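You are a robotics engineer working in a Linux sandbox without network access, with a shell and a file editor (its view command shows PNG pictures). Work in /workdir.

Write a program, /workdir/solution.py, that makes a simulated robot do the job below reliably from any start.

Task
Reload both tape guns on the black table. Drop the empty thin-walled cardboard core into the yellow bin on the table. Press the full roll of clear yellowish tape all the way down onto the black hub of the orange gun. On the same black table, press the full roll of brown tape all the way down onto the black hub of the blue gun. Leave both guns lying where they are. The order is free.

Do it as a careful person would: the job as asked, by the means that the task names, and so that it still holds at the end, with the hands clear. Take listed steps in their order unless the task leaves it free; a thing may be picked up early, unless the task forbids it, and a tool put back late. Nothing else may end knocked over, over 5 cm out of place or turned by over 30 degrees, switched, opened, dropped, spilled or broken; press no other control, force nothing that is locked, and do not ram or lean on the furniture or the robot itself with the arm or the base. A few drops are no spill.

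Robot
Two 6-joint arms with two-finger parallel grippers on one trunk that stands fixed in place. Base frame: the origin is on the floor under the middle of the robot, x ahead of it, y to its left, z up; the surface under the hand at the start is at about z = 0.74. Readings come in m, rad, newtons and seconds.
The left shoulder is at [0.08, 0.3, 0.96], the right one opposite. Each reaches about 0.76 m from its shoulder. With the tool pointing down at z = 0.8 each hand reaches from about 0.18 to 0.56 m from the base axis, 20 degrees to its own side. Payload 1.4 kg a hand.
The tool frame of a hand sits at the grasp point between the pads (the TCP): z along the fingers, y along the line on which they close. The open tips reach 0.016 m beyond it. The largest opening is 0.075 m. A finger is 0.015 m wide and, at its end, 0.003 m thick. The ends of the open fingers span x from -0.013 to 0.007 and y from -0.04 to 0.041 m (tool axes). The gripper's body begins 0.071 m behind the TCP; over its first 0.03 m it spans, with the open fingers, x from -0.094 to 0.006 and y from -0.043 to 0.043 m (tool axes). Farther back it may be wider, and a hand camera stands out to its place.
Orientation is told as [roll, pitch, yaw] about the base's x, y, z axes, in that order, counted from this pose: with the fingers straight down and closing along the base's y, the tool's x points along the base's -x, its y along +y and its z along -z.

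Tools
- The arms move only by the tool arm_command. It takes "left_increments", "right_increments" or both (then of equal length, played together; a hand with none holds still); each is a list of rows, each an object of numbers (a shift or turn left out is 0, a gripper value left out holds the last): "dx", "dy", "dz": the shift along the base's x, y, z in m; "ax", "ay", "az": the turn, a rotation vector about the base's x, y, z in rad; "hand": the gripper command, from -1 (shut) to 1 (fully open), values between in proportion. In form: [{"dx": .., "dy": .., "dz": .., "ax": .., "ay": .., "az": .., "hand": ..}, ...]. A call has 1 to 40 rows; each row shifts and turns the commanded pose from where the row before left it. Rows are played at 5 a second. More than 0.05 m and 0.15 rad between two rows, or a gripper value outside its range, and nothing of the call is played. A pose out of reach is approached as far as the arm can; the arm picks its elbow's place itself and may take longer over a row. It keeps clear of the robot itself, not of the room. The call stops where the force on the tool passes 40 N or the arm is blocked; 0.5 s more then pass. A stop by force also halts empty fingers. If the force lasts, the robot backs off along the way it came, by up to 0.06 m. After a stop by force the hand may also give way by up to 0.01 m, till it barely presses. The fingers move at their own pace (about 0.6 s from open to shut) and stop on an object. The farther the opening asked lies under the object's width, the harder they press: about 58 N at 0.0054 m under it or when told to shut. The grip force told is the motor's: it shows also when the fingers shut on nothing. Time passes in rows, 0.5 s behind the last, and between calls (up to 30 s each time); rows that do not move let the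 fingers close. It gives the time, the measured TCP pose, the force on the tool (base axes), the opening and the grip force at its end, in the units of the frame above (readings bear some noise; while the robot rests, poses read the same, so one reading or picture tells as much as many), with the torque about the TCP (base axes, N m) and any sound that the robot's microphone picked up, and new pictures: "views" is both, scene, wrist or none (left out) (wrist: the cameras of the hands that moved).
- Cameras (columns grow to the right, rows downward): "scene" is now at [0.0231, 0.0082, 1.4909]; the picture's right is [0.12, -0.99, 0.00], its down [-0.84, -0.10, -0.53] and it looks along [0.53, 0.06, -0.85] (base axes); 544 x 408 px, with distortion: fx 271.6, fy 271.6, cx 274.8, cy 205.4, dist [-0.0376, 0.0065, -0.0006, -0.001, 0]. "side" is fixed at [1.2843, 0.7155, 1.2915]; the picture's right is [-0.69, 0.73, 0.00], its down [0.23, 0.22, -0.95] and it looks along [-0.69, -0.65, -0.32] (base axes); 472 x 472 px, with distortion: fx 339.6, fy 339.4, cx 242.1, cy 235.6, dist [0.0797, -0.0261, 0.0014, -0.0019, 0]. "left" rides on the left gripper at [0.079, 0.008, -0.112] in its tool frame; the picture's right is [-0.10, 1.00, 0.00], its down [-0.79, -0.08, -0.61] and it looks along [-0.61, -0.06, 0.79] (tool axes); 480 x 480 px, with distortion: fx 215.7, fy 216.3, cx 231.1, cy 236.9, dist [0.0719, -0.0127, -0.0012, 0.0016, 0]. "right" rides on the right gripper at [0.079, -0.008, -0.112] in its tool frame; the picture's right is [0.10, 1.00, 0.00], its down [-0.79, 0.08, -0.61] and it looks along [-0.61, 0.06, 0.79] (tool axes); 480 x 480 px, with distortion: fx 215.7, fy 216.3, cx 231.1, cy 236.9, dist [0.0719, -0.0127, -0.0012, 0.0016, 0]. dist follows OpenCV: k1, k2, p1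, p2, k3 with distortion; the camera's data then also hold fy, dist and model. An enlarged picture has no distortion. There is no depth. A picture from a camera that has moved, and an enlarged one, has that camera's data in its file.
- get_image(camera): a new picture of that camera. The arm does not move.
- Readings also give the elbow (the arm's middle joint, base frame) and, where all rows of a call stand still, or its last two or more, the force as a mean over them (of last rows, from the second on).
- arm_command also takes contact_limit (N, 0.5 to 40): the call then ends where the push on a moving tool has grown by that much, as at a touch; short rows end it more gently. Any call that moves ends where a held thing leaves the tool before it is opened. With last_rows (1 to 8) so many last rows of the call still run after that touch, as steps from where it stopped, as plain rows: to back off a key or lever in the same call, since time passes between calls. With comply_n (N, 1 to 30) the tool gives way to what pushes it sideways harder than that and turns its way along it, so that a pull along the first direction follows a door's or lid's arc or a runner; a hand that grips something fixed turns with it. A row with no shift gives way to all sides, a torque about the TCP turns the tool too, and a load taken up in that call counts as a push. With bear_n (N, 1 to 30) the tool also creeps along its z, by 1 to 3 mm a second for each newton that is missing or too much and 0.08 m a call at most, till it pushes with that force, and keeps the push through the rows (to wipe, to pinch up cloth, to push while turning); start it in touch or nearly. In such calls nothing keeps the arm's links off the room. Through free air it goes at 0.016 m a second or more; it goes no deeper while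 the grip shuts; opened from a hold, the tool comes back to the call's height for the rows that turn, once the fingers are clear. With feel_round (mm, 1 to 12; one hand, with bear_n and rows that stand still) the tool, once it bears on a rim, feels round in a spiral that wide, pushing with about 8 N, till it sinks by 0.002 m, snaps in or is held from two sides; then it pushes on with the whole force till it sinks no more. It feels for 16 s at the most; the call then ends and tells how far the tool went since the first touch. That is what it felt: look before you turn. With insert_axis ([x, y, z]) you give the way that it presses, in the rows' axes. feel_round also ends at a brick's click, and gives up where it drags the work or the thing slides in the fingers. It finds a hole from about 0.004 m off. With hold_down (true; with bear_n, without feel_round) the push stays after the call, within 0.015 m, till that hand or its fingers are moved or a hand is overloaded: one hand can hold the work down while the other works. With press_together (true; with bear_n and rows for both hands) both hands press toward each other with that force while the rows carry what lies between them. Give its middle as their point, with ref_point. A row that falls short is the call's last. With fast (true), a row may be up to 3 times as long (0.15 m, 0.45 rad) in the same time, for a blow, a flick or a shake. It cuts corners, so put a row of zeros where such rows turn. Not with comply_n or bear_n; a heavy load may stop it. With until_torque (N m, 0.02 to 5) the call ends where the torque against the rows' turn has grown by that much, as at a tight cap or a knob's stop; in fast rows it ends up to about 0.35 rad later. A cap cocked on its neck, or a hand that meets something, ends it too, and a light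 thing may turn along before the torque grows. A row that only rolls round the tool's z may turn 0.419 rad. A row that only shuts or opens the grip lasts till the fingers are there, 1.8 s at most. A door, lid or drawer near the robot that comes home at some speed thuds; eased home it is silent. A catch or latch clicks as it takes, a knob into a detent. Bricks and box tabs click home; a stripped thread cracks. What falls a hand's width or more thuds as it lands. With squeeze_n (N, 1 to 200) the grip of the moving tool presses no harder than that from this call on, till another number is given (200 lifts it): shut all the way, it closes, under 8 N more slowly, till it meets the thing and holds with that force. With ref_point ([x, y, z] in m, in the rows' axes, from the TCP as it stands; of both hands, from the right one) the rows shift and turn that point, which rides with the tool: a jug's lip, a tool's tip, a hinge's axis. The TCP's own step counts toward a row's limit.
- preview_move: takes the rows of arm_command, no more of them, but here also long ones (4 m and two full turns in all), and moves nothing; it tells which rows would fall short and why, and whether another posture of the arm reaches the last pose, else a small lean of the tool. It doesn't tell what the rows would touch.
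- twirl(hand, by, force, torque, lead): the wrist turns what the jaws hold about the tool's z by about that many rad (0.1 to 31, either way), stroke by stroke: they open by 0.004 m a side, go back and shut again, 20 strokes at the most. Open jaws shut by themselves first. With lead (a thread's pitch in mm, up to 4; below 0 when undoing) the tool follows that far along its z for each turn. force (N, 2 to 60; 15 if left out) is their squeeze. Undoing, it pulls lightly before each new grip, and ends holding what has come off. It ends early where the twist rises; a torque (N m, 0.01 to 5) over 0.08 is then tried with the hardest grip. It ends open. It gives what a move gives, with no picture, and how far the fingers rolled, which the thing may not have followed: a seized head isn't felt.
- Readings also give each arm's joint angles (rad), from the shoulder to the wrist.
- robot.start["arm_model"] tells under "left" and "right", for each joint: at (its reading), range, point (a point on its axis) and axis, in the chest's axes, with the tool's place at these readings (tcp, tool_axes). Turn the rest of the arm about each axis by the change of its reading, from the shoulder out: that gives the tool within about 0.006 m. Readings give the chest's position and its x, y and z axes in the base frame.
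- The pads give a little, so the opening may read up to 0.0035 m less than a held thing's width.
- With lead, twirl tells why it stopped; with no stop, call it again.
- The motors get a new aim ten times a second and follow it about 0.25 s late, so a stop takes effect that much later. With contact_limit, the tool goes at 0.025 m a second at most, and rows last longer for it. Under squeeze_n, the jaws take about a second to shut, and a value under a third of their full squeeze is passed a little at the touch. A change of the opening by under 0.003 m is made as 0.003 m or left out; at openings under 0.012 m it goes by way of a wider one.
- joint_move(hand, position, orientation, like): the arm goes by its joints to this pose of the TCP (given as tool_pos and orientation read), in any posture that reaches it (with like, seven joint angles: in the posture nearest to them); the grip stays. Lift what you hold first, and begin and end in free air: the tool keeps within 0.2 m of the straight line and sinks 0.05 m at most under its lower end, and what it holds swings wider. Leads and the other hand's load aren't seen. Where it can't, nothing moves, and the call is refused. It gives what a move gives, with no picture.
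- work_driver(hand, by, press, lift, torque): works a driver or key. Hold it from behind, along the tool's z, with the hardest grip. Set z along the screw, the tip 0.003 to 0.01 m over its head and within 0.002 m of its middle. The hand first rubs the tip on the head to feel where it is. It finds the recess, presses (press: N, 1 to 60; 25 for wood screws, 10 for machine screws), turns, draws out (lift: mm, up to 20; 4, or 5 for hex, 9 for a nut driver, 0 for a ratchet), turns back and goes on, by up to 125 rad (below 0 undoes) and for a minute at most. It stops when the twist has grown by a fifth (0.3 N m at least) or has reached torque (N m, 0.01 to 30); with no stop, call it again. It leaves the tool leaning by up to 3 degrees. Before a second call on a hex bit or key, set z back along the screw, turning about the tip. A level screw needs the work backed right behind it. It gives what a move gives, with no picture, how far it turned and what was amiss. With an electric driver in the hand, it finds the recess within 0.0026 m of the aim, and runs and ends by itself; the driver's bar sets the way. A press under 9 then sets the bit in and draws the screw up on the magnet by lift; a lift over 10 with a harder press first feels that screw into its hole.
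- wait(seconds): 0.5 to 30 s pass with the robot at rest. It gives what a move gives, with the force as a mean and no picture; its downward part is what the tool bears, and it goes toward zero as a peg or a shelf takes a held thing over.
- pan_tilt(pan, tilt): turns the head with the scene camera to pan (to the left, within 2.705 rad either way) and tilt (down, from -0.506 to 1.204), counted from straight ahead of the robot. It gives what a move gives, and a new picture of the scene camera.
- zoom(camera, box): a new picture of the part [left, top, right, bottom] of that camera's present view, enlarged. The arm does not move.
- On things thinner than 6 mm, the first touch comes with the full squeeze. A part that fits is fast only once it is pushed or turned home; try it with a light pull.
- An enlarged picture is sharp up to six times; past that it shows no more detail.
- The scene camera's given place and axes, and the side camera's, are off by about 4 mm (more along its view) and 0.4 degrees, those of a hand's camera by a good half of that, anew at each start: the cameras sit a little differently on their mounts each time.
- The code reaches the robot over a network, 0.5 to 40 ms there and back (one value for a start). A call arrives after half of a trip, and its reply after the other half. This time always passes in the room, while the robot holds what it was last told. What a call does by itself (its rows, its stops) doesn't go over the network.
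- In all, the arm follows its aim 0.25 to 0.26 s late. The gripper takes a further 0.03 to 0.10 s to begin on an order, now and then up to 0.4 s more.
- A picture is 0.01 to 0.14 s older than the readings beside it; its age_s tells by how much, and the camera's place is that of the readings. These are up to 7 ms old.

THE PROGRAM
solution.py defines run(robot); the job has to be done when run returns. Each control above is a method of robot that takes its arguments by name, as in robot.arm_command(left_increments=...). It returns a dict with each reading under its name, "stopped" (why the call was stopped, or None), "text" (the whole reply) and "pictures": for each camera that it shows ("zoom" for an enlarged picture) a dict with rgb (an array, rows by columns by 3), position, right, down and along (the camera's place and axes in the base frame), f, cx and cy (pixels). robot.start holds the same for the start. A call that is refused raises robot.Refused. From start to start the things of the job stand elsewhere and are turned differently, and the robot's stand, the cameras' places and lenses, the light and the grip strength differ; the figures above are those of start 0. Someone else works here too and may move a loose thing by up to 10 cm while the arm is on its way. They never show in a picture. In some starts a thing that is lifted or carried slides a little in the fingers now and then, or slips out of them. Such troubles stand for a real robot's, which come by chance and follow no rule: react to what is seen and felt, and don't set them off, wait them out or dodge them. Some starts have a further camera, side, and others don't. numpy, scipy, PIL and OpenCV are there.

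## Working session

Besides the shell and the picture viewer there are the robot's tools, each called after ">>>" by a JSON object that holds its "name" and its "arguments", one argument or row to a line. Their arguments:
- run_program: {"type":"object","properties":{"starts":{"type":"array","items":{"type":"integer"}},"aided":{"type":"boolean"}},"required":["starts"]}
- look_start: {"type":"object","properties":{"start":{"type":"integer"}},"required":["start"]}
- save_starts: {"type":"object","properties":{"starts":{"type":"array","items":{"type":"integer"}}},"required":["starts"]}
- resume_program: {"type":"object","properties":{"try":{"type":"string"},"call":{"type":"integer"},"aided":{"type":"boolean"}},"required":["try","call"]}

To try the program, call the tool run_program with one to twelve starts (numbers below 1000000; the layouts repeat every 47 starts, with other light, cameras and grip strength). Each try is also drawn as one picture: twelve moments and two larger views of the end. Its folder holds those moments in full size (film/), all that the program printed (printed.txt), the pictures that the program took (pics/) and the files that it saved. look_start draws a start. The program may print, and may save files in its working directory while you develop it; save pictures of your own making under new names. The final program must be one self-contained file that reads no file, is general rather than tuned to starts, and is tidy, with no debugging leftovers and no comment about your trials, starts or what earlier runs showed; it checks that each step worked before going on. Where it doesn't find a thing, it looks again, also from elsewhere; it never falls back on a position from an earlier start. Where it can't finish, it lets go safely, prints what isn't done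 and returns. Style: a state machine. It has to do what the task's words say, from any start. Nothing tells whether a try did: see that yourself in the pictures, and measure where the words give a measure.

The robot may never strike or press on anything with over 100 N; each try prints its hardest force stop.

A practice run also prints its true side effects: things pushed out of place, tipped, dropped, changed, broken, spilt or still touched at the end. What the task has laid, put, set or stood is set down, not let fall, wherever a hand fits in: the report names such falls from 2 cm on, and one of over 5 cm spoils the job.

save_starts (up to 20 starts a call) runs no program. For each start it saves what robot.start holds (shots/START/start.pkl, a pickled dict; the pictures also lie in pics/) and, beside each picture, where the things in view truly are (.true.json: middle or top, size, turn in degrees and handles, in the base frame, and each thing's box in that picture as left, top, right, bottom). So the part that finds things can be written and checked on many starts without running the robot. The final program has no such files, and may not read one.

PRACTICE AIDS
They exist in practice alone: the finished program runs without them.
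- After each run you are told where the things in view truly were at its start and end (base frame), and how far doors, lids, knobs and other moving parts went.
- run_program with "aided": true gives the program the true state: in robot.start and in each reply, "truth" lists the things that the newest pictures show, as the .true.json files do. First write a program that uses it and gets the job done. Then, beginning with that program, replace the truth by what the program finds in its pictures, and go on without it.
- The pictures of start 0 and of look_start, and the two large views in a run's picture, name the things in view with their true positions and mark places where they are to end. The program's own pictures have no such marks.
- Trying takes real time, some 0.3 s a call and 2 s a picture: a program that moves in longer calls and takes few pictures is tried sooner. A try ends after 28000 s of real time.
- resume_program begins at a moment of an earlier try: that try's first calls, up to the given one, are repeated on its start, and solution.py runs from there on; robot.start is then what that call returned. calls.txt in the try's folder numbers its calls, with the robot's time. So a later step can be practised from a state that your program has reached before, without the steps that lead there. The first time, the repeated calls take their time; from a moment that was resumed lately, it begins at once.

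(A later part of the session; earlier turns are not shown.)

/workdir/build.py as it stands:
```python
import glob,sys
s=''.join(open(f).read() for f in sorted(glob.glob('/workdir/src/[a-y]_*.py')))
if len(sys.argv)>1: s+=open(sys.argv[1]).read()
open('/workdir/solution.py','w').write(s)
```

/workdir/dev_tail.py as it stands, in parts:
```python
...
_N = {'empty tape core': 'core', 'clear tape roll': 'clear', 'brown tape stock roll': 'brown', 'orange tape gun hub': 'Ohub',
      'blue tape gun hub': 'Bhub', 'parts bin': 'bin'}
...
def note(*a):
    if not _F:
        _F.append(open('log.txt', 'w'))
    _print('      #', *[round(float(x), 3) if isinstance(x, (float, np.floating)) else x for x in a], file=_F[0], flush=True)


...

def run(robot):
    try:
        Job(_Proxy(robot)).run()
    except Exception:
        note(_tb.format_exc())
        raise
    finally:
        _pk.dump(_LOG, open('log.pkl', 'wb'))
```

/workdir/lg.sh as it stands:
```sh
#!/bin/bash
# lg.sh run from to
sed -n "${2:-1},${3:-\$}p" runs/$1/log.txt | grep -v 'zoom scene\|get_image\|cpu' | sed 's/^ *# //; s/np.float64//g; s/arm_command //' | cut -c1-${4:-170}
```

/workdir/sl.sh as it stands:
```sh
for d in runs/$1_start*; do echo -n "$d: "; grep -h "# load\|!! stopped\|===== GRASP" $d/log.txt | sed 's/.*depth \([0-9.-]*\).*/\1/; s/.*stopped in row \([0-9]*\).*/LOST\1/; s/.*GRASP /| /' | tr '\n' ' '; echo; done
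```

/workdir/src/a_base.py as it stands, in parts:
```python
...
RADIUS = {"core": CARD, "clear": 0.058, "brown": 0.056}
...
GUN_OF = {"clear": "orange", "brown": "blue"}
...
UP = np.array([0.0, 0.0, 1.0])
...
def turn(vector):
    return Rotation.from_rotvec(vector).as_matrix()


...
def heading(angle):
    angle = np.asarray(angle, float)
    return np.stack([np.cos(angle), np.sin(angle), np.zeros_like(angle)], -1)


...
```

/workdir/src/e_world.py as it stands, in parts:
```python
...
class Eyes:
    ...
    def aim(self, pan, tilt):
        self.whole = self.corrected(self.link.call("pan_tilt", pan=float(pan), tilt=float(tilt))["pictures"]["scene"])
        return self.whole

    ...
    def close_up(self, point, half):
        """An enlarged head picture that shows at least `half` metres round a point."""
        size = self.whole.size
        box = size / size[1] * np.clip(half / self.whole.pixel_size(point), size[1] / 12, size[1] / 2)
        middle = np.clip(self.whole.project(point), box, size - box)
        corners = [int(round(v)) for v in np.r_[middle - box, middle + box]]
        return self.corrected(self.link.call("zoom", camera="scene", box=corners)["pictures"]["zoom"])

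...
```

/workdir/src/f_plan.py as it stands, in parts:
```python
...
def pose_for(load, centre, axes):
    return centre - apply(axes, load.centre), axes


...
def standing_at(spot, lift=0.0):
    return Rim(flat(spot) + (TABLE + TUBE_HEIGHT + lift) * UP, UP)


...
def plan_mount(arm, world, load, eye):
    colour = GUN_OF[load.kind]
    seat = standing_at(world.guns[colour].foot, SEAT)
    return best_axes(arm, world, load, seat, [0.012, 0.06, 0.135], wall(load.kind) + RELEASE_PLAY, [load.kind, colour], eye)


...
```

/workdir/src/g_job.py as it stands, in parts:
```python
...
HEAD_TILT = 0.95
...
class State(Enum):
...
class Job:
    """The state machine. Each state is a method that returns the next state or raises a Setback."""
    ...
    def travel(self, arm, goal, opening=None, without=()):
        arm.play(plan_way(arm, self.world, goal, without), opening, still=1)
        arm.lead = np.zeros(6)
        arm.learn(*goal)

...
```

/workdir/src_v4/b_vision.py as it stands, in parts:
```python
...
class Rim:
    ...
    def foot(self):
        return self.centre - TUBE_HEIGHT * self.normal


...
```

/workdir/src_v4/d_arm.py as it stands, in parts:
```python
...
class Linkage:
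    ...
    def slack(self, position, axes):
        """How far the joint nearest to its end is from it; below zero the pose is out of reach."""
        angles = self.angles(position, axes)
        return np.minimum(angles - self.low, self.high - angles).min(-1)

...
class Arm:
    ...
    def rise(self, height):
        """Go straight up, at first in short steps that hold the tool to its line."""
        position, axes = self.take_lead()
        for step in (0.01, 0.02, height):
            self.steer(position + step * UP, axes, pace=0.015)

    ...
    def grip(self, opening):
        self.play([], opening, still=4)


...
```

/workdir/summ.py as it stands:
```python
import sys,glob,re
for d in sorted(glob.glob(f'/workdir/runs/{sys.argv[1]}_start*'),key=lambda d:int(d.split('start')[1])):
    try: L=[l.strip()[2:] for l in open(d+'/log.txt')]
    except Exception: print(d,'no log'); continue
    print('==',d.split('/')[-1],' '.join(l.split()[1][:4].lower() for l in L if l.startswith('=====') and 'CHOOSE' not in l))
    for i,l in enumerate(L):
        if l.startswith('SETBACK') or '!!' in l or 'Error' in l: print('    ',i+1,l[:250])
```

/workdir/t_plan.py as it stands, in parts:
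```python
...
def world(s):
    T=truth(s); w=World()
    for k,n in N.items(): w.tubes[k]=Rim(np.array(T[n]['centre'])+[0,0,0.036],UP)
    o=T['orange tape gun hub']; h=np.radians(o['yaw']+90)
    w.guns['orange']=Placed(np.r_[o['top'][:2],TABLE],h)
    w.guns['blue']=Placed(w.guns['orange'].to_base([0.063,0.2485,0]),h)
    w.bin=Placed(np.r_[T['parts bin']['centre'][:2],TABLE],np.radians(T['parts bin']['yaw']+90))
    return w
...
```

>>> {"name": "run_program", "arguments": {
  "starts": [39,40,41,42,43,44,45,46],
  "aided": true
}}

```text
start 39: the program ran to its end; ended at 205 s after 170 calls; force stops 0; side effects: none; picture: runs/017_start39/film.png
truly, at the start (base frame, m): empty tape core middle [0.232, -0.214, 0.776], turned -154.0 degrees; parts bin middle [0.664, -0.528, 0.802], turned -14.0 degrees; clear tape roll middle [0.462, -0.468, 0.776], turned -151.0 degrees; orange tape gun hub top [0.447, -0.178, 0.746], turned -90.0 degrees; brown tape stock roll middle [0.423, 0.283, 0.776], turned 8.0 degrees; blue tape gun hub top [0.51, 0.07, 0.747], turned -90.0 degrees; orange gun wiper middle [0.446, -0.296, 0.782], turned to 0.0 degrees (shut -20.0, open 50.0); orange gun brake knob middle [0.447, -0.178, 0.823], turned to 0.0 degrees (shut 0.0, open 180.0); orange gun roller middle [0.511, -0.276, 0.782], turned to -0.0 degrees (shut 0.0, open 360.0); orange gun hub middle [0.447, -0.179, 0.777], turned to -0.0 degrees (shut 0.0, open 360.0); orange gun tape guide middle [0.538, -0.258, 0.786], turned to -0.2 degrees (shut 0.0, open 38.0); orange gun hub spring middle [0.465, -0.147, 0.778], slid to -0.0 (shut 0.0, open 0.004); orange tape gun middle [0.537, -0.216, 0.782], turned -90.0 degrees; blue gun hub spring middle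 [0.528, 0.101, 0.778], slid to -0.0 (shut 0.0, open 0.004); blue gun brake knob middle [0.51, 0.07, 0.823], turned to 0.0 degrees (shut 0.0, open 180.0); blue gun hub middle [0.51, 0.07, 0.777], turned to -0.1 degrees (shut 0.0, open 360.0)
truly, at the end (base frame, m): empty tape core middle [0.694, -0.509, 0.78], turned 104.0 degrees; parts bin middle [0.664, -0.528, 0.802], turned -14.0 degrees; clear tape roll middle [0.448, -0.177, 0.782], turned -138.0 degrees; orange tape gun hub top [0.448, -0.178, 0.746], turned -90.0 degrees; brown tape stock roll middle [0.51, 0.067, 0.782], turned -14.0 degrees; blue tape gun hub top [0.509, 0.066, 0.746], turned -88.0 degrees
truly, parts that move: orange gun wiper turns from -20 (shut) to 50 (open) degrees: 0 at the start, 0 to 0 on the way, 0 at the end; orange gun brake knob turns from 0 (shut) to 180 (open) degrees: 0 at the start, 0 to 0 on the way, 0 at the end; orange gun roller turns from 0 (shut) to 360 (open) degrees: -0 at the start, -0 to -0 on the way, -0 at the end; orange gun hub turns from 0 (shut) to 360 (open) degrees: -0 at the start, -3 to -0 on the way, -3 at the end; orange gun tape guide turns from 0 (shut) to 38 (open) degrees: -0.2 at the start, -0.2 to -0.2 on the way, -0.2 at the end; orange gun hub spring slides from 0 (shut) to 4 (open) mm: -0 at the start, -0 to 1.8 on the way, 1.6 at the end; blue gun hub spring slides from 0 (shut) to 4 (open) mm: -0 at the start, -0 to 1.7 on the way, 1.2 at the end; blue gun brake knob turns from 0 (shut) to 180 (open) degrees: 0 at the start, 0 to 0 on the way, 0 at the end

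start 40: the program ran to its end; ended at 232 s after 183 calls; force stops 0; side effects: none; picture: runs/017_start40/film.png
truly, at the start (base frame, m): empty tape core middle [0.285, -0.147, 0.776], turned 88.0 degrees; parts bin middle [0.793, -0.323, 0.802], turned -9.0 degrees; clear tape roll middle [0.52, -0.407, 0.776], turned -84.0 degrees; orange tape gun hub top [0.447, -0.078, 0.746], turned -90.0 degrees; brown tape stock roll middle [0.408, 0.37, 0.776], turned -85.0 degrees; blue tape gun hub top [0.51, 0.17, 0.747], turned -90.0 degrees; orange gun wiper middle [0.446, -0.196, 0.782], turned to 0.0 degrees (shut -20.0, open 50.0); clear tape end middle [0.511, -0.35, 0.776], turned to 0.0 degrees (shut 0.0, open 140.0); blue gun brake knob middle [0.51, 0.17, 0.823], turned to 0.0 degrees (shut 0.0, open 180.0); blue gun hub spring middle [0.528, 0.201, 0.778], slid to -0.0 (shut 0.0, open 0.004); orange gun roller middle [0.511, -0.176, 0.782], turned to -0.0 degrees (shut 0.0, open 360.0); blue gun hub middle [0.51, 0.17, 0.777], turned to -0.1 degrees (shut 0.0, open 360.0); orange gun tape guide middle [0.538, -0.158, 0.786], turned to -0.2 degrees (shut 0.0, open 38.0); orange gun brake knob middle [0.447, -0.078, 0.823], turned to 0.0 degrees (shut 0.0, open 180.0); orange gun hub middle [0.447, -0.079, 0.777], turned to -0.0 degrees (shut 0.0, open 360.0); orange gun hub spring middle [0.465, -0.047, 0.778], slid to -0.0 (shut 0.0, open 0.004)
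truly, at the end (base frame, m): empty tape core middle [0.813, -0.357, 0.78], turned 69.0 degrees; parts bin middle [0.793, -0.323, 0.802], turned -9.0 degrees; clear tape roll middle [0.447, -0.076, 0.782], turned -72.0 degrees; orange tape gun hub top [0.447, -0.076, 0.746], turned -91.0 degrees; brown tape stock roll middle [0.51, 0.167, 0.782], turned -112.0 degrees; blue tape gun hub top [0.51, 0.166, 0.746], turned -88.0 degrees
truly, parts that move: orange gun wiper turns from -20 (shut) to 50 (open) degrees: 0 at the start, 0 to 0 on the way, 0 at the end; clear tape end turns from 0 (shut) to 140 (open) degrees: 0 at the start, 0 to 0 on the way, 0 at the end; blue gun brake knob turns from 0 (shut) to 180 (open) degrees: 0 at the start, 0 to 0 on the way, 0 at the end; blue gun hub spring slides from 0 (shut) to 4 (open) mm: -0 at the start, -0 to 2.6 on the way, 2 at the end; orange gun roller turns from 0 (shut) to 360 (open) degrees: -0 at the start, -0 to -0 on the way, -0 at the end; blue gun hub turns from 0 (shut) to 360 (open) degrees: -0.1 at the start, -0.6 to 3.8 on the way, 3.7 at the end; orange gun tape guide turns from 0 (shut) to 38 (open) degrees: -0.2 at the start, -0.2 to -0.2 on the way, -0.2 at the end; orange gun brake knob turns from 0 (shut) to 180 (open) degrees: 0 at the start, 0 to 0 on the way, 0 at the end

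start 41: the program ran to its end; ended at 225 s after 179 calls; force stops 0; side effects: none; picture: runs/017_start41/film.png
truly, at the start (base frame, m): empty tape core middle [0.271, -0.105, 0.776], turned -107.0 degrees; parts bin middle [0.822, -0.262, 0.802], turned 5.0 degrees; clear tape roll middle [0.548, -0.199, 0.776], turned -53.0 degrees; orange tape gun hub top [0.447, 0.022, 0.746], turned -90.0 degrees; brown tape stock roll middle [0.326, 0.554, 0.776], turned -19.0 degrees; blue tape gun hub top [0.51, 0.27, 0.747], turned -90.0 degrees; blue gun brake knob middle [0.51, 0.27, 0.823], turned to 0.0 degrees (shut 0.0, open 180.0); blue gun hub middle [0.51, 0.27, 0.777], turned to -0.1 degrees (shut 0.0, open 360.0); blue gun hub spring middle [0.528, 0.301, 0.778], slid to -0.0 (shut 0.0, open 0.004); blue gun wiper middle [0.509, 0.152, 0.782], turned to -0.0 degrees (shut -20.0, open 50.0); orange gun wiper middle [0.446, -0.096, 0.782], turned to 0.0 degrees (shut -20.0, open 50.0); blue gun roller middle [0.574, 0.172, 0.782], turned to 1.9 degrees (shut 0.0, open 360.0); blue gun tape guide middle [0.601, 0.19, 0.786], turned to -0.2 degrees (shut 0.0, open 38.0); blue tape gun middle [0.6, 0.232, 0.782], turned -90.0 degrees; orange gun roller middle [0.511, -0.076, 0.782], turned to -0.0 degrees (shut 0.0, open 360.0); orange gun hub spring middle [0.465, 0.053, 0.778], slid to -0.0 (shut 0.0, open 0.004)
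truly, at the end (base frame, m): empty tape core middle [0.842, -0.31, 0.799], turned -129.0 degrees; parts bin middle [0.822, -0.262, 0.802], turned 5.0 degrees; clear tape roll middle [0.439, 0.019, 0.782], turned -10.0 degrees; orange tape gun hub top [0.439, 0.019, 0.746], turned -89.0 degrees; brown tape stock roll middle [0.51, 0.266, 0.782], turned -78.0 degrees; blue tape gun hub top [0.509, 0.265, 0.746], turned -88.0 degrees
truly, parts that move: blue gun brake knob turns from 0 (shut) to 180 (open) degrees: 0 at the start, 0 to 0 on the way, 0 at the end; blue gun hub turns from 0 (shut) to 360 (open) degrees: -0.1 at the start, -5.3 to -0.1 on the way, -5.1 at the end; blue gun hub spring slides from 0 (shut) to 4 (open) mm: -0 at the start, -0 to 1.5 on the way, 1.2 at the end; blue gun wiper turns from -20 (shut) to 50 (open) degrees: -0 at the start, -0 to -0 on the way, 0 at the end; orange gun wiper turns from -20 (shut) to 50 (open) degrees: 0 at the start, 0 to 0 on the way, 0 at the end; blue gun roller turns from 0 (shut) to 360 (open) degrees: 1.9 at the start, 1.9 to 1.9 on the way, 1.9 at the end; blue gun tape guide turns from 0 (shut) to 38 (open) degrees: -0.2 at the start, -0.2 to -0.2 on the way, -0.2 at the end; orange gun roller turns from 0 (shut) to 360 (open) degrees: -0 at the start, -0 to -0 on the way, -0 at the end

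start 42: the program ran to its end; ended at 217 s after 174 calls; force stops 0; side effects: none; picture: runs/017_start42/film.png
truly, at the start (base frame, m): empty tape core middle [0.301, -0.068, 0.776], turned 95.0 degrees; parts bin middle [0.757, -0.369, 0.802], turned 18.0 degrees; clear tape roll middle [0.514, -0.348, 0.776], turned 155.0 degrees; orange tape gun hub top [0.497, -0.028, 0.746], turned -90.0 degrees; brown tape stock roll middle [0.453, 0.38, 0.776], turned -46.0 degrees; blue tape gun hub top [0.56, 0.22, 0.747], turned -90.0 degrees; first clear tape length middle [0.458, -0.333, 0.776], turned to -0.0 degrees (shut 0.0, open 140.0); second clear tape length middle [0.457, -0.355, 0.776], turned to -0.0 degrees (shut 0.0, open 140.0); blue gun brake knob middle [0.56, 0.22, 0.823], turned to 0.0 degrees (shut 0.0, open 180.0); blue gun hub middle [0.56, 0.22, 0.777], turned to -0.1 degrees (shut 0.0, open 360.0); orange gun wiper middle [0.496, -0.146, 0.782], turned to 0.0 degrees (shut -20.0, open 50.0); blue gun hub spring middle [0.578, 0.251, 0.778], slid to -0.0 (shut 0.0, open 0.004); orange gun roller middle [0.561, -0.126, 0.782], turned to -0.0 degrees (shut 0.0, open 360.0); blue gun wiper middle [0.559, 0.102, 0.782], turned to -0.0 degrees (shut -20.0, open 50.0); orange gun tape guide middle [0.588, -0.108, 0.786], turned to -0.2 degrees (shut 0.0, open 38.0); orange gun brake knob middle [0.497, -0.028, 0.823], turned to 0.0 degrees (shut 0.0, open 180.0)
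truly, at the end (base frame, m): empty tape core middle [0.769, -0.34, 0.78], turned 42.0 degrees; parts bin middle [0.757, -0.369, 0.802], turned 18.0 degrees; clear tape roll middle [0.494, -0.024, 0.782], turned -147.0 degrees; orange tape gun hub top [0.494, -0.025, 0.746], turned -91.0 degrees; brown tape stock roll middle [0.561, 0.218, 0.782], turned -61.0 degrees; blue tape gun hub top [0.56, 0.217, 0.746], turned -89.0 degrees
truly, parts that move: first clear tape length turns from 0 (shut) to 140 (open) degrees: -0 at the start, -0.1 to -0 on the way, 0 at the end; second clear tape length turns from 0 (shut) to 140 (open) degrees: -0 at the start, -0.1 to -0 on the way, -0 at the end; blue gun brake knob turns from 0 (shut) to 180 (open) degrees: 0 at the start, 0 to 0 on the way, 0 at the end; blue gun hub turns from 0 (shut) to 360 (open) degrees: -0.1 at the start, -0.8 to -0.1 on the way, -0.5 at the end; orange gun wiper turns from -20 (shut) to 50 (open) degrees: 0 at the start, 0 to 0 on the way, 0 at the end; blue gun hub spring slides from 0 (shut) to 4 (open) mm: -0 at the start, -0 to 2.3 on the way, 1.8 at the end; orange gun roller turns from 0 (shut) to 360 (open) degrees: -0 at the start, -0 to -0 on the way, -0 at the end; blue gun wiper turns from -20 (shut) to 50 (open) degrees: -0 at the start, -0 to -0 on the way, -0 at the end

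start 43: the program ran to its end; ended at 208 s after 170 calls; force stops 0; side effects: none; picture: runs/017_start43/film.png
truly, at the start (base frame, m): empty tape core middle [0.333, -0.112, 0.776], turned 161.0 degrees; parts bin middle [0.782, -0.205, 0.802], turned 16.0 degrees; clear tape roll middle [0.467, -0.425, 0.776], turned -85.0 degrees; orange tape gun hub top [0.447, -0.078, 0.746], turned -90.0 degrees; brown tape stock roll middle [0.49, 0.368, 0.776], turned -70.0 degrees; blue tape gun hub top [0.51, 0.17, 0.747], turned -90.0 degrees; eighth clear tape length middle [0.481, -0.369, 0.776], turned to 0.0 degrees (shut 0.0, open 140.0); orange gun wiper middle [0.446, -0.196, 0.782], turned to 0.0 degrees (shut -20.0, open 50.0); seventh clear tape length middle [0.501, -0.378, 0.776], turned to 0.0 degrees (shut 0.0, open 140.0); blue gun brake knob middle [0.51, 0.17, 0.823], turned to 0.0 degrees (shut 0.0, open 180.0); sixth clear tape length middle [0.515, -0.394, 0.776], turned to 0.0 degrees (shut 0.0, open 140.0); blue gun hub spring middle [0.528, 0.201, 0.778], slid to -0.0 (shut 0.0, open 0.004); orange gun roller middle [0.511, -0.176, 0.782], turned to -0.0 degrees (shut 0.0, open 360.0); blue gun hub middle [0.51, 0.17, 0.777], turned to -0.1 degrees (shut 0.0, open 360.0); orange gun tape guide middle [0.538, -0.158, 0.786], turned to -0.2 degrees (shut 0.0, open 38.0); orange gun brake knob middle [0.447, -0.078, 0.823], turned to 0.0 degrees (shut 0.0, open 180.0)
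truly, at the end (base frame, m): empty tape core middle [0.8, -0.174, 0.78], turned 143.0 degrees; parts bin middle [0.782, -0.205, 0.802], turned 16.0 degrees; clear tape roll middle [0.447, -0.077, 0.782], turned -22.0 degrees; orange tape gun hub top [0.447, -0.078, 0.746], turned -90.0 degrees; brown tape stock roll middle [0.51, 0.165, 0.782], turned -104.0 degrees; blue tape gun hub top [0.51, 0.164, 0.746], turned -87.0 degrees
truly, parts that move: eighth clear tape length turns from 0 (shut) to 140 (open) degrees: 0 at the start, 0 to 0 on the way, 0 at the end; orange gun wiper turns from -20 (shut) to 50 (open) degrees: 0 at the start, 0 to 0 on the way, 0 at the end; seventh clear tape length turns from 0 (shut) to 140 (open) degrees: 0 at the start, 0 to 0 on the way, 0 at the end; blue gun brake knob turns from 0 (shut) to 180 (open) degrees: 0 at the start, 0 to 0 on the way, 0 at the end; sixth clear tape length turns from 0 (shut) to 140 (open) degrees: 0 at the start, 0 to 0 on the way, 0 at the end; blue gun hub spring slides from 0 (shut) to 4 (open) mm: -0 at the start, -0 to 2.2 on the way, 1.2 at the end; orange gun roller turns from 0 (shut) to 360 (open) degrees: -0 at the start, -0 to -0 on the way, -0 at the end; blue gun hub turns from 0 (shut) to 360 (open) degrees: -0.1 at the start, -0.9 to 2.6 on the way, -0.9 at the end

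start 44: the program ran to its end; ended at 212 s after 176 calls; force stops 0; side effects: none; picture: runs/017_start44/film.png
truly, at the start (base frame, m): empty tape core middle [0.25, -0.23, 0.776], turned -154.0 degrees; parts bin middle [0.647, -0.442, 0.802], turned 104.0 degrees; clear tape roll middle [0.381, -0.407, 0.776], turned 136.0 degrees; orange tape gun hub top [0.497, -0.128, 0.746], turned -90.0 degrees; brown tape stock roll middle [0.503, 0.44, 0.776], turned -170.0 degrees; blue tape gun hub top [0.56, 0.12, 0.747], turned -90.0 degrees; first clear tape length middle [0.333, -0.375, 0.776], turned to -0.0 degrees (shut 0.0, open 140.0); orange gun wiper middle [0.496, -0.246, 0.782], turned to 0.0 degrees (shut -20.0, open 50.0); second clear tape length middle [0.325, -0.395, 0.776], turned to -0.0 degrees (shut 0.0, open 140.0); third clear tape length middle [0.324, -0.417, 0.776], turned to 0.0 degrees (shut 0.0, open 140.0); fourth clear tape length middle [0.332, -0.437, 0.776], turned to 0.0 degrees (shut 0.0, open 140.0); eighth clear tape length middle [0.407, -0.458, 0.776], turned to 0.0 degrees (shut 0.0, open 140.0); fifth clear tape length middle [0.346, -0.453, 0.776], turned to -0.0 degrees (shut 0.0, open 140.0); seventh clear tape length middle [0.387, -0.464, 0.776], turned to 0.0 degrees (shut 0.0, open 140.0); sixth clear tape length middle [0.365, -0.462, 0.776], turned to 0.0 degrees (shut 0.0, open 140.0); orange gun roller middle [0.561, -0.226, 0.782], turned to -0.0 degrees (shut 0.0, open 360.0)
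truly, at the end (base frame, m): empty tape core middle [0.638, -0.453, 0.78], turned 115.0 degrees; parts bin middle [0.647, -0.442, 0.802], turned 104.0 degrees; clear tape roll middle [0.498, -0.125, 0.782], turned 146.0 degrees; orange tape gun hub top [0.497, -0.125, 0.746], turned -91.0 degrees; brown tape stock roll middle [0.559, 0.118, 0.782], turned 176.0 degrees; blue tape gun hub top [0.559, 0.117, 0.746], turned -89.0 degrees
truly, parts that move: first clear tape length turns from 0 (shut) to 140 (open) degrees: -0 at the start, -0.1 to -0 on the way, 0 at the end; orange gun wiper turns from -20 (shut) to 50 (open) degrees: 0 at the start, 0 to 0 on the way, 0 at the end; second clear tape length turns from 0 (shut) to 140 (open) degrees: -0 at the start, -0.1 to -0 on the way, 0 at the end; third clear tape length turns from 0 (shut) to 140 (open) degrees: 0 at the start, -0.1 to 0 on the way, -0 at the end; fourth clear tape length turns from 0 (shut) to 140 (open) degrees: 0 at the start, 0 to 0 on the way, 0 at the end; eighth clear tape length turns from 0 (shut) to 140 (open) degrees: 0 at the start, 0 to 0 on the way, 0 at the end; fifth clear tape length turns from 0 (shut) to 140 (open) degrees: -0 at the start, -0 to -0 on the way, 0 at the end; seventh clear tape length turns from 0 (shut) to 140 (open) degrees: 0 at the start, 0 to 0 on the way, 0 at the end

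start 45: the program ran to its end; ended at 216 s after 179 calls; force stops 0; side effects: none; picture: runs/017_start45/film.png
truly, at the start (base frame, m): empty tape core middle [0.239, -0.256, 0.776], turned 161.0 degrees; parts bin middle [0.749, -0.446, 0.802], turned 123.0 degrees; clear tape roll middle [0.507, -0.458, 0.776], turned -153.0 degrees; orange tape gun hub top [0.497, -0.128, 0.746], turned -90.0 degrees; brown tape stock roll middle [0.556, 0.277, 0.776], turned 3.0 degrees; blue tape gun hub top [0.56, 0.12, 0.747], turned -90.0 degrees; orange gun wiper middle [0.496, -0.246, 0.782], turned to 0.0 degrees (shut -20.0, open 50.0); orange gun roller middle [0.561, -0.226, 0.782], turned to -0.0 degrees (shut 0.0, open 360.0); orange gun brake knob middle [0.497, -0.128, 0.823], turned to 0.0 degrees (shut 0.0, open 180.0); orange gun hub middle [0.497, -0.129, 0.777], turned to -0.0 degrees (shut 0.0, open 360.0); orange gun tape guide middle [0.588, -0.208, 0.786], turned to -0.2 degrees (shut 0.0, open 38.0); blue gun brake knob middle [0.56, 0.12, 0.823], turned to 0.0 degrees (shut 0.0, open 180.0); orange gun hub spring middle [0.515, -0.097, 0.778], slid to -0.0 (shut 0.0, open 0.004); blue gun hub spring middle [0.578, 0.151, 0.778], slid to -0.0 (shut 0.0, open 0.004); blue gun hub middle [0.56, 0.12, 0.777], turned to -0.1 degrees (shut 0.0, open 360.0); orange tape gun middle [0.587, -0.166, 0.782], turned -90.0 degrees
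truly, at the end (base frame, m): empty tape core middle [0.749, -0.471, 0.78], turned 98.0 degrees; parts bin middle [0.749, -0.446, 0.802], turned 123.0 degrees; clear tape roll middle [0.495, -0.126, 0.782], turned -132.0 degrees; orange tape gun hub top [0.494, -0.126, 0.746], turned -90.0 degrees; brown tape stock roll middle [0.56, 0.119, 0.782], turned -11.0 degrees; blue tape gun hub top [0.56, 0.119, 0.746], turned -89.0 degrees
truly, parts that move: orange gun wiper turns from -20 (shut) to 50 (open) degrees: 0 at the start, 0 to 0 on the way, -0 at the end; orange gun roller turns from 0 (shut) to 360 (open) degrees: -0 at the start, -0 to -0 on the way, -0 at the end; orange gun brake knob turns from 0 (shut) to 180 (open) degrees: 0 at the start, 0 to 0 on the way, 0 at the end; orange gun hub turns from 0 (shut) to 360 (open) degrees: -0 at the start, -1.5 to 0.7 on the way, -1.5 at the end; orange gun tape guide turns from 0 (shut) to 38 (open) degrees: -0.2 at the start, -0.2 to -0.2 on the way, -0.2 at the end; blue gun brake knob turns from 0 (shut) to 180 (open) degrees: 0 at the start, 0 to 0 on the way, 0 at the end; orange gun hub spring slides from 0 (shut) to 4 (open) mm: -0 at the start, -0 to 2.7 on the way, 2.1 at the end; blue gun hub spring slides from 0 (shut) to 4 (open) mm: -0 at the start, -0 to 1.6 on the way, 1.2 at the end

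start 46: the program ran to its end; ended at 218 s after 171 calls; force stops 0; side effects: none; picture: runs/017_start46/film.png
truly, at the start (base frame, m): empty tape core middle [0.289, -0.287, 0.776], turned 66.0 degrees; parts bin middle [0.727, -0.449, 0.802], turned 94.0 degrees; clear tape roll middle [0.493, -0.526, 0.776], turned -60.0 degrees; orange tape gun hub top [0.497, -0.178, 0.746], turned -90.0 degrees; brown tape stock roll middle [0.438, 0.311, 0.776], turned 138.0 degrees; blue tape gun hub top [0.56, 0.07, 0.747], turned -90.0 degrees; orange gun wiper middle [0.496, -0.296, 0.782], turned to 0.0 degrees (shut -20.0, open 50.0); orange gun brake knob middle [0.497, -0.178, 0.823], turned to 0.0 degrees (shut 0.0, open 180.0); orange gun hub middle [0.497, -0.179, 0.777], turned to -0.0 degrees (shut 0.0, open 360.0); orange gun roller middle [0.561, -0.276, 0.782], turned to -0.0 degrees (shut 0.0, open 360.0); orange gun hub spring middle [0.515, -0.147, 0.778], slid to -0.0 (shut 0.0, open 0.004); orange gun tape guide middle [0.588, -0.258, 0.786], turned to -0.2 degrees (shut 0.0, open 38.0); clear tape end middle [0.462, -0.478, 0.776], turned to 0.0 degrees (shut 0.0, open 140.0); eighth clear tape length middle [0.482, -0.47, 0.776], turned to 0.0 degrees (shut 0.0, open 140.0); seventh clear tape length middle [0.503, -0.469, 0.776], turned to 0.0 degrees (shut 0.0, open 140.0); sixth clear tape length middle [0.523, -0.477, 0.776], turned to 0.0 degrees (shut 0.0, open 140.0)
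truly, at the end (base frame, m): empty tape core middle [0.73, -0.461, 0.78], turned 1.0 degrees; parts bin middle [0.727, -0.449, 0.802], turned 94.0 degrees; clear tape roll middle [0.498, -0.174, 0.782], turned -51.0 degrees; orange tape gun hub top [0.498, -0.174, 0.746], turned -92.0 degrees; brown tape stock roll middle [0.559, 0.065, 0.782], turned 107.0 degrees; blue tape gun hub top [0.558, 0.064, 0.746], turned -87.0 degrees
truly, parts that move: orange gun wiper turns from -20 (shut) to 50 (open) degrees: 0 at the start, 0 to 0 on the way, -0 at the end; orange gun brake knob turns from 0 (shut) to 180 (open) degrees: 0 at the start, 0 to 0 on the way, 0 at the end; orange gun hub turns from 0 (shut) to 360 (open) degrees: -0 at the start, -7.1 to 0.1 on the way, -7.1 at the end; orange gun roller turns from 0 (shut) to 360 (open) degrees: -0 at the start, -0 to -0 on the way, -0 at the end; orange gun hub spring slides from 0 (shut) to 4 (open) mm: -0 at the start, -0 to 2.5 on the way, 2 at the end; orange gun tape guide turns from 0 (shut) to 38 (open) degrees: -0.2 at the start, -0.2 to -0.2 on the way, -0.2 at the end; clear tape end turns from 0 (shut) to 140 (open) degrees: 0 at the start, 0 to 0 on the way, 0 at the end; eighth clear tape length turns from 0 (shut) to 140 (open) degrees: 0 at the start, 0 to 0 on the way, 0 at the end
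```

```bash
cd /workdir; python3 summ.py 017; sh sl.sh 017; cat runs/017_*/printed.txt; for s in 39 40 41 42 43 44 45 46; do echo $s $(grep 'world' runs/017_start$s/log.txt | head -1| sed 's/.*} (//') $(grep -h 'drop shift\|core patch' runs/017_start$s/log.txt | sed 's/ *# //'); done; ./lg.sh 017_start41 40 125 150
```

```text
== 017_start39 surv appr gras drop surv appr gras alig moun surv pres surv appr gras alig moun surv pres surv
== 017_start40 surv appr reco surv appr gras drop surv appr gras alig moun surv pres surv appr gras alig moun surv pres surv
     29 SETBACK the core tube isn't where it was
== 017_start41 surv appr gras drop surv appr gras alig moun surv pres surv appr reco surv appr gras alig moun surv pres surv
     215 SETBACK the brown tube isn't where it was
== 017_start42 surv appr gras drop surv appr gras alig moun surv pres surv appr gras alig moun surv pres surv
== 017_start43 surv appr gras drop surv appr gras alig moun surv pres surv appr gras alig moun surv pres surv
== 017_start44 surv appr gras drop surv appr gras alig moun surv pres surv appr gras alig moun surv pres surv
== 017_start45 surv appr gras drop surv appr gras alig moun surv pres surv appr gras alig moun surv pres surv
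== 017_start46 surv appr gras drop surv appr gras alig moun surv pres surv appr gras alig moun surv pres surv
runs/017_start39: | core 21.74 21.825 | clear 24.661 22.281 | brown 23.486 22.352 
runs/017_start40: | core 23.367 23.394 | clear 26.369 26.346 | brown 25.712 25.631 
runs/017_start41: | core 23.139 23.105 | clear 23.044 19.144 | brown 24.929 25.5 
runs/017_start42: | core 19.033 18.668 | clear 25.792 25.324 | brown 23.901 20.352 
runs/017_start43: | core 22.278 22.581 | clear 25.773 25.656 | brown 24.412 24.49 
runs/017_start44: | core 23.329 23.505 | clear 23.336 23.118 | brown 22.726 23.022 
runs/017_start45: | core 20.977 21.218 | clear 27.67 27.712 | brown 25.881 25.635 
runs/017_start46: | core 21.07 21.225 | clear 22.958 23.02 | brown 23.443 23.164 
39 [0.661, -0.525], 76) drop shift [ 1.7 2.9 -7.4] sink 0.1 aim [ 29.6 -2.7 105.7] core patch 4986
40 [0.795, -0.319], 439) core patch 0 drop shift [ 2.8 -5.6 9.9] sink 0.06 aim [ 14.2 0.5 145.4] core patch 4926
41 [0.817, -0.263], 455) drop shift [-0.8 -5.2 5.8] sink 0.06 aim [-14.5 -0.2 145.1] core patch 3940
42 [0.754, -0.359], 108) drop shift [-4.6 -8.9 7. ] sink 0.08 aim [ 29.5 0. 124.4] core patch 4170
43 [0.779, -0.201], 106) drop shift [-3.5 -3.8 15.8] sink 0.06 aim [ 30.3 -0.3 145.4] core patch 5380
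44 [0.663, -0.439], 194) drop shift [-10. -1.8 -0.4] sink 0.08 aim [ 30.2 0.5 125.2] core patch 5457
45 [0.745, -0.44], 213) drop shift [-9.5 0.5 1.3] sink 0.1 aim [ 30.1 0. 104.7] core patch 4622
46 [0.744, -0.445], 185) drop shift [-3.1 0.1 -4.9] sink 0.06 aim [ 31. -0.1 144.8] core patch 4606
   TRUE core [0.27, -0.105, 0.826] t1 yNone
load [-6.3 39.4 -3.3] [-32.4  -0.5 -47.3] depth 23.139 0.733
===== DROP core
way 60.223 z 0.859 1.084 1.087 0.963 0.963
22 r n36 t38.2 pos[0.7998, -0.315, 0.9691] gap 0.0045 F[-0.5, 0.7, 0.9]
   TRUE core [0.82, -0.266, 0.945] t44 yNone
new paint yellow 0 3024
load [-6.3 39.9 -3.2] [-32.3  -0.4 -47.4] depth 23.105 0.7
drop shift [-0.8 -5.2  5.8] sink 0.06 aim [-14.5  -0.2 145.1]
26 r n4 t39.8 pos[0.8042, -0.3251, 0.9378] gap 0.0045 F[-6.7, -0.3, 0.2]
   TRUE core [0.826, -0.277, 0.914] t44 yNone
27 r n4 t41.1 pos[0.8045, -0.3258, 0.9161] gap 0.0045 F[0.3, 0.4, 2.0]
   TRUE core [0.826, -0.277, 0.893] t45 yNone
28 r n4 t42.6 pos[0.8044, -0.3275, 0.9146] gap 0.0297 F[1.9, 0.5, 0.6]
   TRUE core [0.842, -0.31, 0.799] t47 yNone
29 r n4 t44.2 pos[0.8045, -0.3273, 0.9147] gap 0.0000 F[-2.8, -0.8, 1.7]
30 r n2 t45.1 pos[0.8037, -0.3269, 0.9128] gap 0.0000 F[-4.8, 1.0, -0.7]
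31 r n3 t46.2 pos[0.8049, -0.3289, 0.926] gap 0.0000 F[13.8, -0.4, -2.2]
32 r n5 t47.7 pos[0.8059, -0.3277, 0.9746] gap 0.0000 F[7.5, 0.3, -1.0]
===== SURVEY core
way 67.01 z 0.986 0.986 0.99 0.99 0.975
33 r n30 t54.3 pos[0.0911, -0.5556, 0.9783] gap 0.0000 F[0.6, -2.7, 0.8]
core patch 3940
36 pan_tilt {'pan': 0.0, 'tilt': 0.95}
world {'brown': ([327.6, 553.3, 811.9], (0.1)), 'clear': ([548.5, -200.4, 811.7], (0.1))} {'orange': [447.5, 20.5], 'blue': [512.0, 269.0]} ([0.825, -
===== CHOOSE core
41 pan_tilt {'pan': 0.04577805108577645, 'tilt': 0.95}
errand clear right pitch 25 side 1 yaw 0 cost 1.016 hub None
===== APPROACH clear
way 126.888 z 0.978 0.978 0.986 0.986 0.881
43 r n24 t64.8 pos[0.5436, -0.2491, 0.8867] gap 0.0456 F[-4.3, -1.3, 0.8]
bias [ 0.5  1.6 -1.9] [ 2.1 -0.3 -0. ] 0.937
45 r n5 t66.5 pos[0.5468, -0.2463, 0.8432] gap 0.0456 F[-0.1, 0.1, 0.9]
bias [-0.  -1.3  0.2] [ 2.3 -0.3 -0. ] 0.874
47 r n5 t68.2 pos[0.5478, -0.2448, 0.8059] gap 0.0456 F[-0.2, 0.7, 0.7]
bias [ 0.3 -1.8  0.4] [ 2.3 -0.5 -0. ] 0.759
miss [-1.6 -4.2 -1.6] [-1.  -0.7 -7.8 11.1 15.3  3.3]
===== GRASP clear
49 r n4 t70.0 pos[0.5485, -0.2462, 0.8051] gap 0.0213 F[0.3, 0.4, 1.0]
   TRUE clear [0.553, -0.196, 0.777] t1 yNone
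50 r n2 t70.9 pos[0.5472, -0.2464, 0.8055] gap 0.0213 F[-0.6, -0.4, -1.9]
   TRUE clear [0.551, -0.196, 0.777] t1 yNone
51 r n3 t72.0 pos[0.5376, -0.247, 0.8086] gap 0.0213 F[4.1, -0.2, -5.4]
   TRUE clear [0.54, -0.198, 0.779] t3 yNone
52 r n5 t73.5 pos[0.5423, -0.2478, 0.8479] gap 0.0213 F[-0.9, 0.4, -6.3]
   TRUE clear [0.545, -0.198, 0.818] t2 yNone
load [-7.1 47.2 -3.7] [-24.1  -0.9 -52. ] depth 23.044 0.759
===== ALIGN clear
way 56.852 z 0.874 0.949 0.961 0.961 0.946
54 r n16 t77.5 pos[0.4735, -0.0213, 0.9342] gap 0.0207 F[1.4, -0.2, -2.4]
   TRUE clear [0.444, 0.011, 0.898] t4 yNone
new paint orange 0 1100
load [-5.7 48.  -0.2] [-19.1  -0.4 -54. ] depth 19.144 0.726
align [ -0.7 -11.6 122.7] [-3.6  1.4] 0.784
58 r n2 t79.0 pos[0.4803, -0.0095, 0.9342] gap 0.0207 F[-10.0, -6.2, -7.3]
   TRUE clear [0.448, 0.025, 0.9] t1 yNone
align [  1.6   3.  124.2] [-1.   0.1] 0.785
60 r n3 t80.2 pos[0.4786, -0.0127, 0.9164] gap 0.0207 F[2.5, 1.3, -2.4]
   TRUE clear [0.445, 0.022, 0.882] t1 yNone
align [ -2.1  -0.3 106.6] [0.6 0.4] 0.788
```

```bash
cd /workdir; for d in runs/00[5-9]_* runs/01*_*; do [ -f $d/log.txt ] && awk -v d=$d '/=====/{st=$3" "$4} /left the tool; the comm.*\[\]/{line=$0; getline nx; sub(/.*pos/,"",line); sub(/gap.*/,"",line); sub(/ *# *TRUE/,"",nx); print d, st, line, nx}' $d/log.txt; done | cut -c1-170; ls -d runs/*_start* | wc -l
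```

```text
runs/011_start5 ALIGN clear e is now the measured one []  clear [0.395, -0.43, 0.776] t0 yNone
runs/012_start1 GRASP brown e is now the measured one []  brown [0.309, 0.346, 0.776] t0 yNone
runs/012_start1 ALIGN brown e is now the measured one []  brown [0.317, 0.359, 0.776] t0 yNone
runs/012_start4 GRASP clear e is now the measured one []  clear [0.608, -0.43, 0.776] t0 yNone
runs/014_start12 GRASP clear e is now the measured one []  clear [0.451, -0.45, 0.776] t0 yNone
runs/014_start13 GRASP clear e is now the measured one []  clear [0.535, -0.307, 0.776] t0 yNone
runs/014_start13 GRASP brown e is now the measured one []  brown [0.337, 0.331, 0.776] t0 yNone
runs/014_start13 ALIGN brown e is now the measured one []  brown [0.346, 0.459, 0.776] t0 yNone
runs/015_start23 ALIGN brown e is now the measured one []  brown [0.491, 0.42, 0.777] t1 yNone | Bhub [0.504, 0.137, 0.747] tNone y-76.0
runs/015_start23 GRASP brown e is now the measured one []  brown [0.481, 0.419, 0.776] t0 yNone
runs/015_start27 ALIGN clear e is now the measured one []  clear [0.395, -0.479, 0.776] t0 yNone
runs/015_start28 GRASP brown e is now the measured one []  brown [0.493, 0.276, 0.776] t0 yNone
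runs/015_start29 ALIGN clear e is now the measured one []  clear [0.469, -0.425, 0.776] t0 yNone
runs/015_start29 GRASP clear e is now the measured one []  clear [0.47, -0.424, 0.776] t0 yNone
runs/016_start32 ALIGN clear e is now the measured one []  clear [0.373, -0.49, 0.776] t0 yNone
runs/016_start36 GRASP brown e is now the measured one []  brown [0.285, 0.185, 0.776] t0 yNone
runs/016_start36 ALIGN brown e is now the measured one []  brown [0.332, 0.233, 0.776] t0 yNone
75
```

```bash
cd /workdir; cp -r src src_v5; python3 - <<'E'
t=open('dev_tail.py').read()
i=t.index('def run(robot):')
extra='''
_RNG = []


def _spill(self):
    arm = self.arm
    if not _RNG:
        _RNG.append(np.random.default_rng(int(abs(self.world.bin.foot[0]) * 1e6) % 9973))
    g = _RNG[0]
    if self.kind == "core":
        spot = self.world.tubes["core"].foot + [0.07, -0.03, 0]
        position, axes = arm.pose
        axes = turn(np.cross(axes[:, 2], UP) / np.linalg.norm(np.cross(axes[:, 2], UP)) * 0.95) @ axes
        goal = spot + [0, 0, 0.15], axes
        if arm.linkage.slack(*goal) < 0.05:
            goal = spot + [0.05, 0, 0.2], axes
    else:
        hub = self.world.guns[GUN_OF[self.kind]].foot
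        cost, axes = plan_mount(arm, self.world, arm.load, self.eyes.whole.position)
        goal = pose_for(arm.load, standing_at(hub + g.uniform(0.015, 0.09) * heading(g.uniform(0, 6.28)), 0.14).centre, axes)
    self.travel(arm, goal, without=[self.kind])
    arm.grip(0.06)
    arm.load = None
    arm.rise(0.05)
    self.tries[self.kind] = 99
    return State.SURVEY


Job.align = Job.drop = _spill
_choose = Job.choose


def _ch(self):
    self.empty_bin = None
    for k in RADIUS:
        if self.tries[k] >= 99:
            self.finished.add(k)
    r = _choose(self)
    if r is State.END:
        self.eyes.aim(0, HEAD_TILT)
        for t in self.link.reply.get('truth', []):
            if _N.get(t['name']) in RADIUS:
                note('FINAL', t)
                self.eyes.close_up(np.array(t['centre']), 0.11)
    return r


Job.choose = _ch


'''
open('dev_spill.py','w').write(t[:i]+extra+t[i:])
E
python3 build.py dev_spill.py; python3 -c "import solution"
```

```text
(no output)
```

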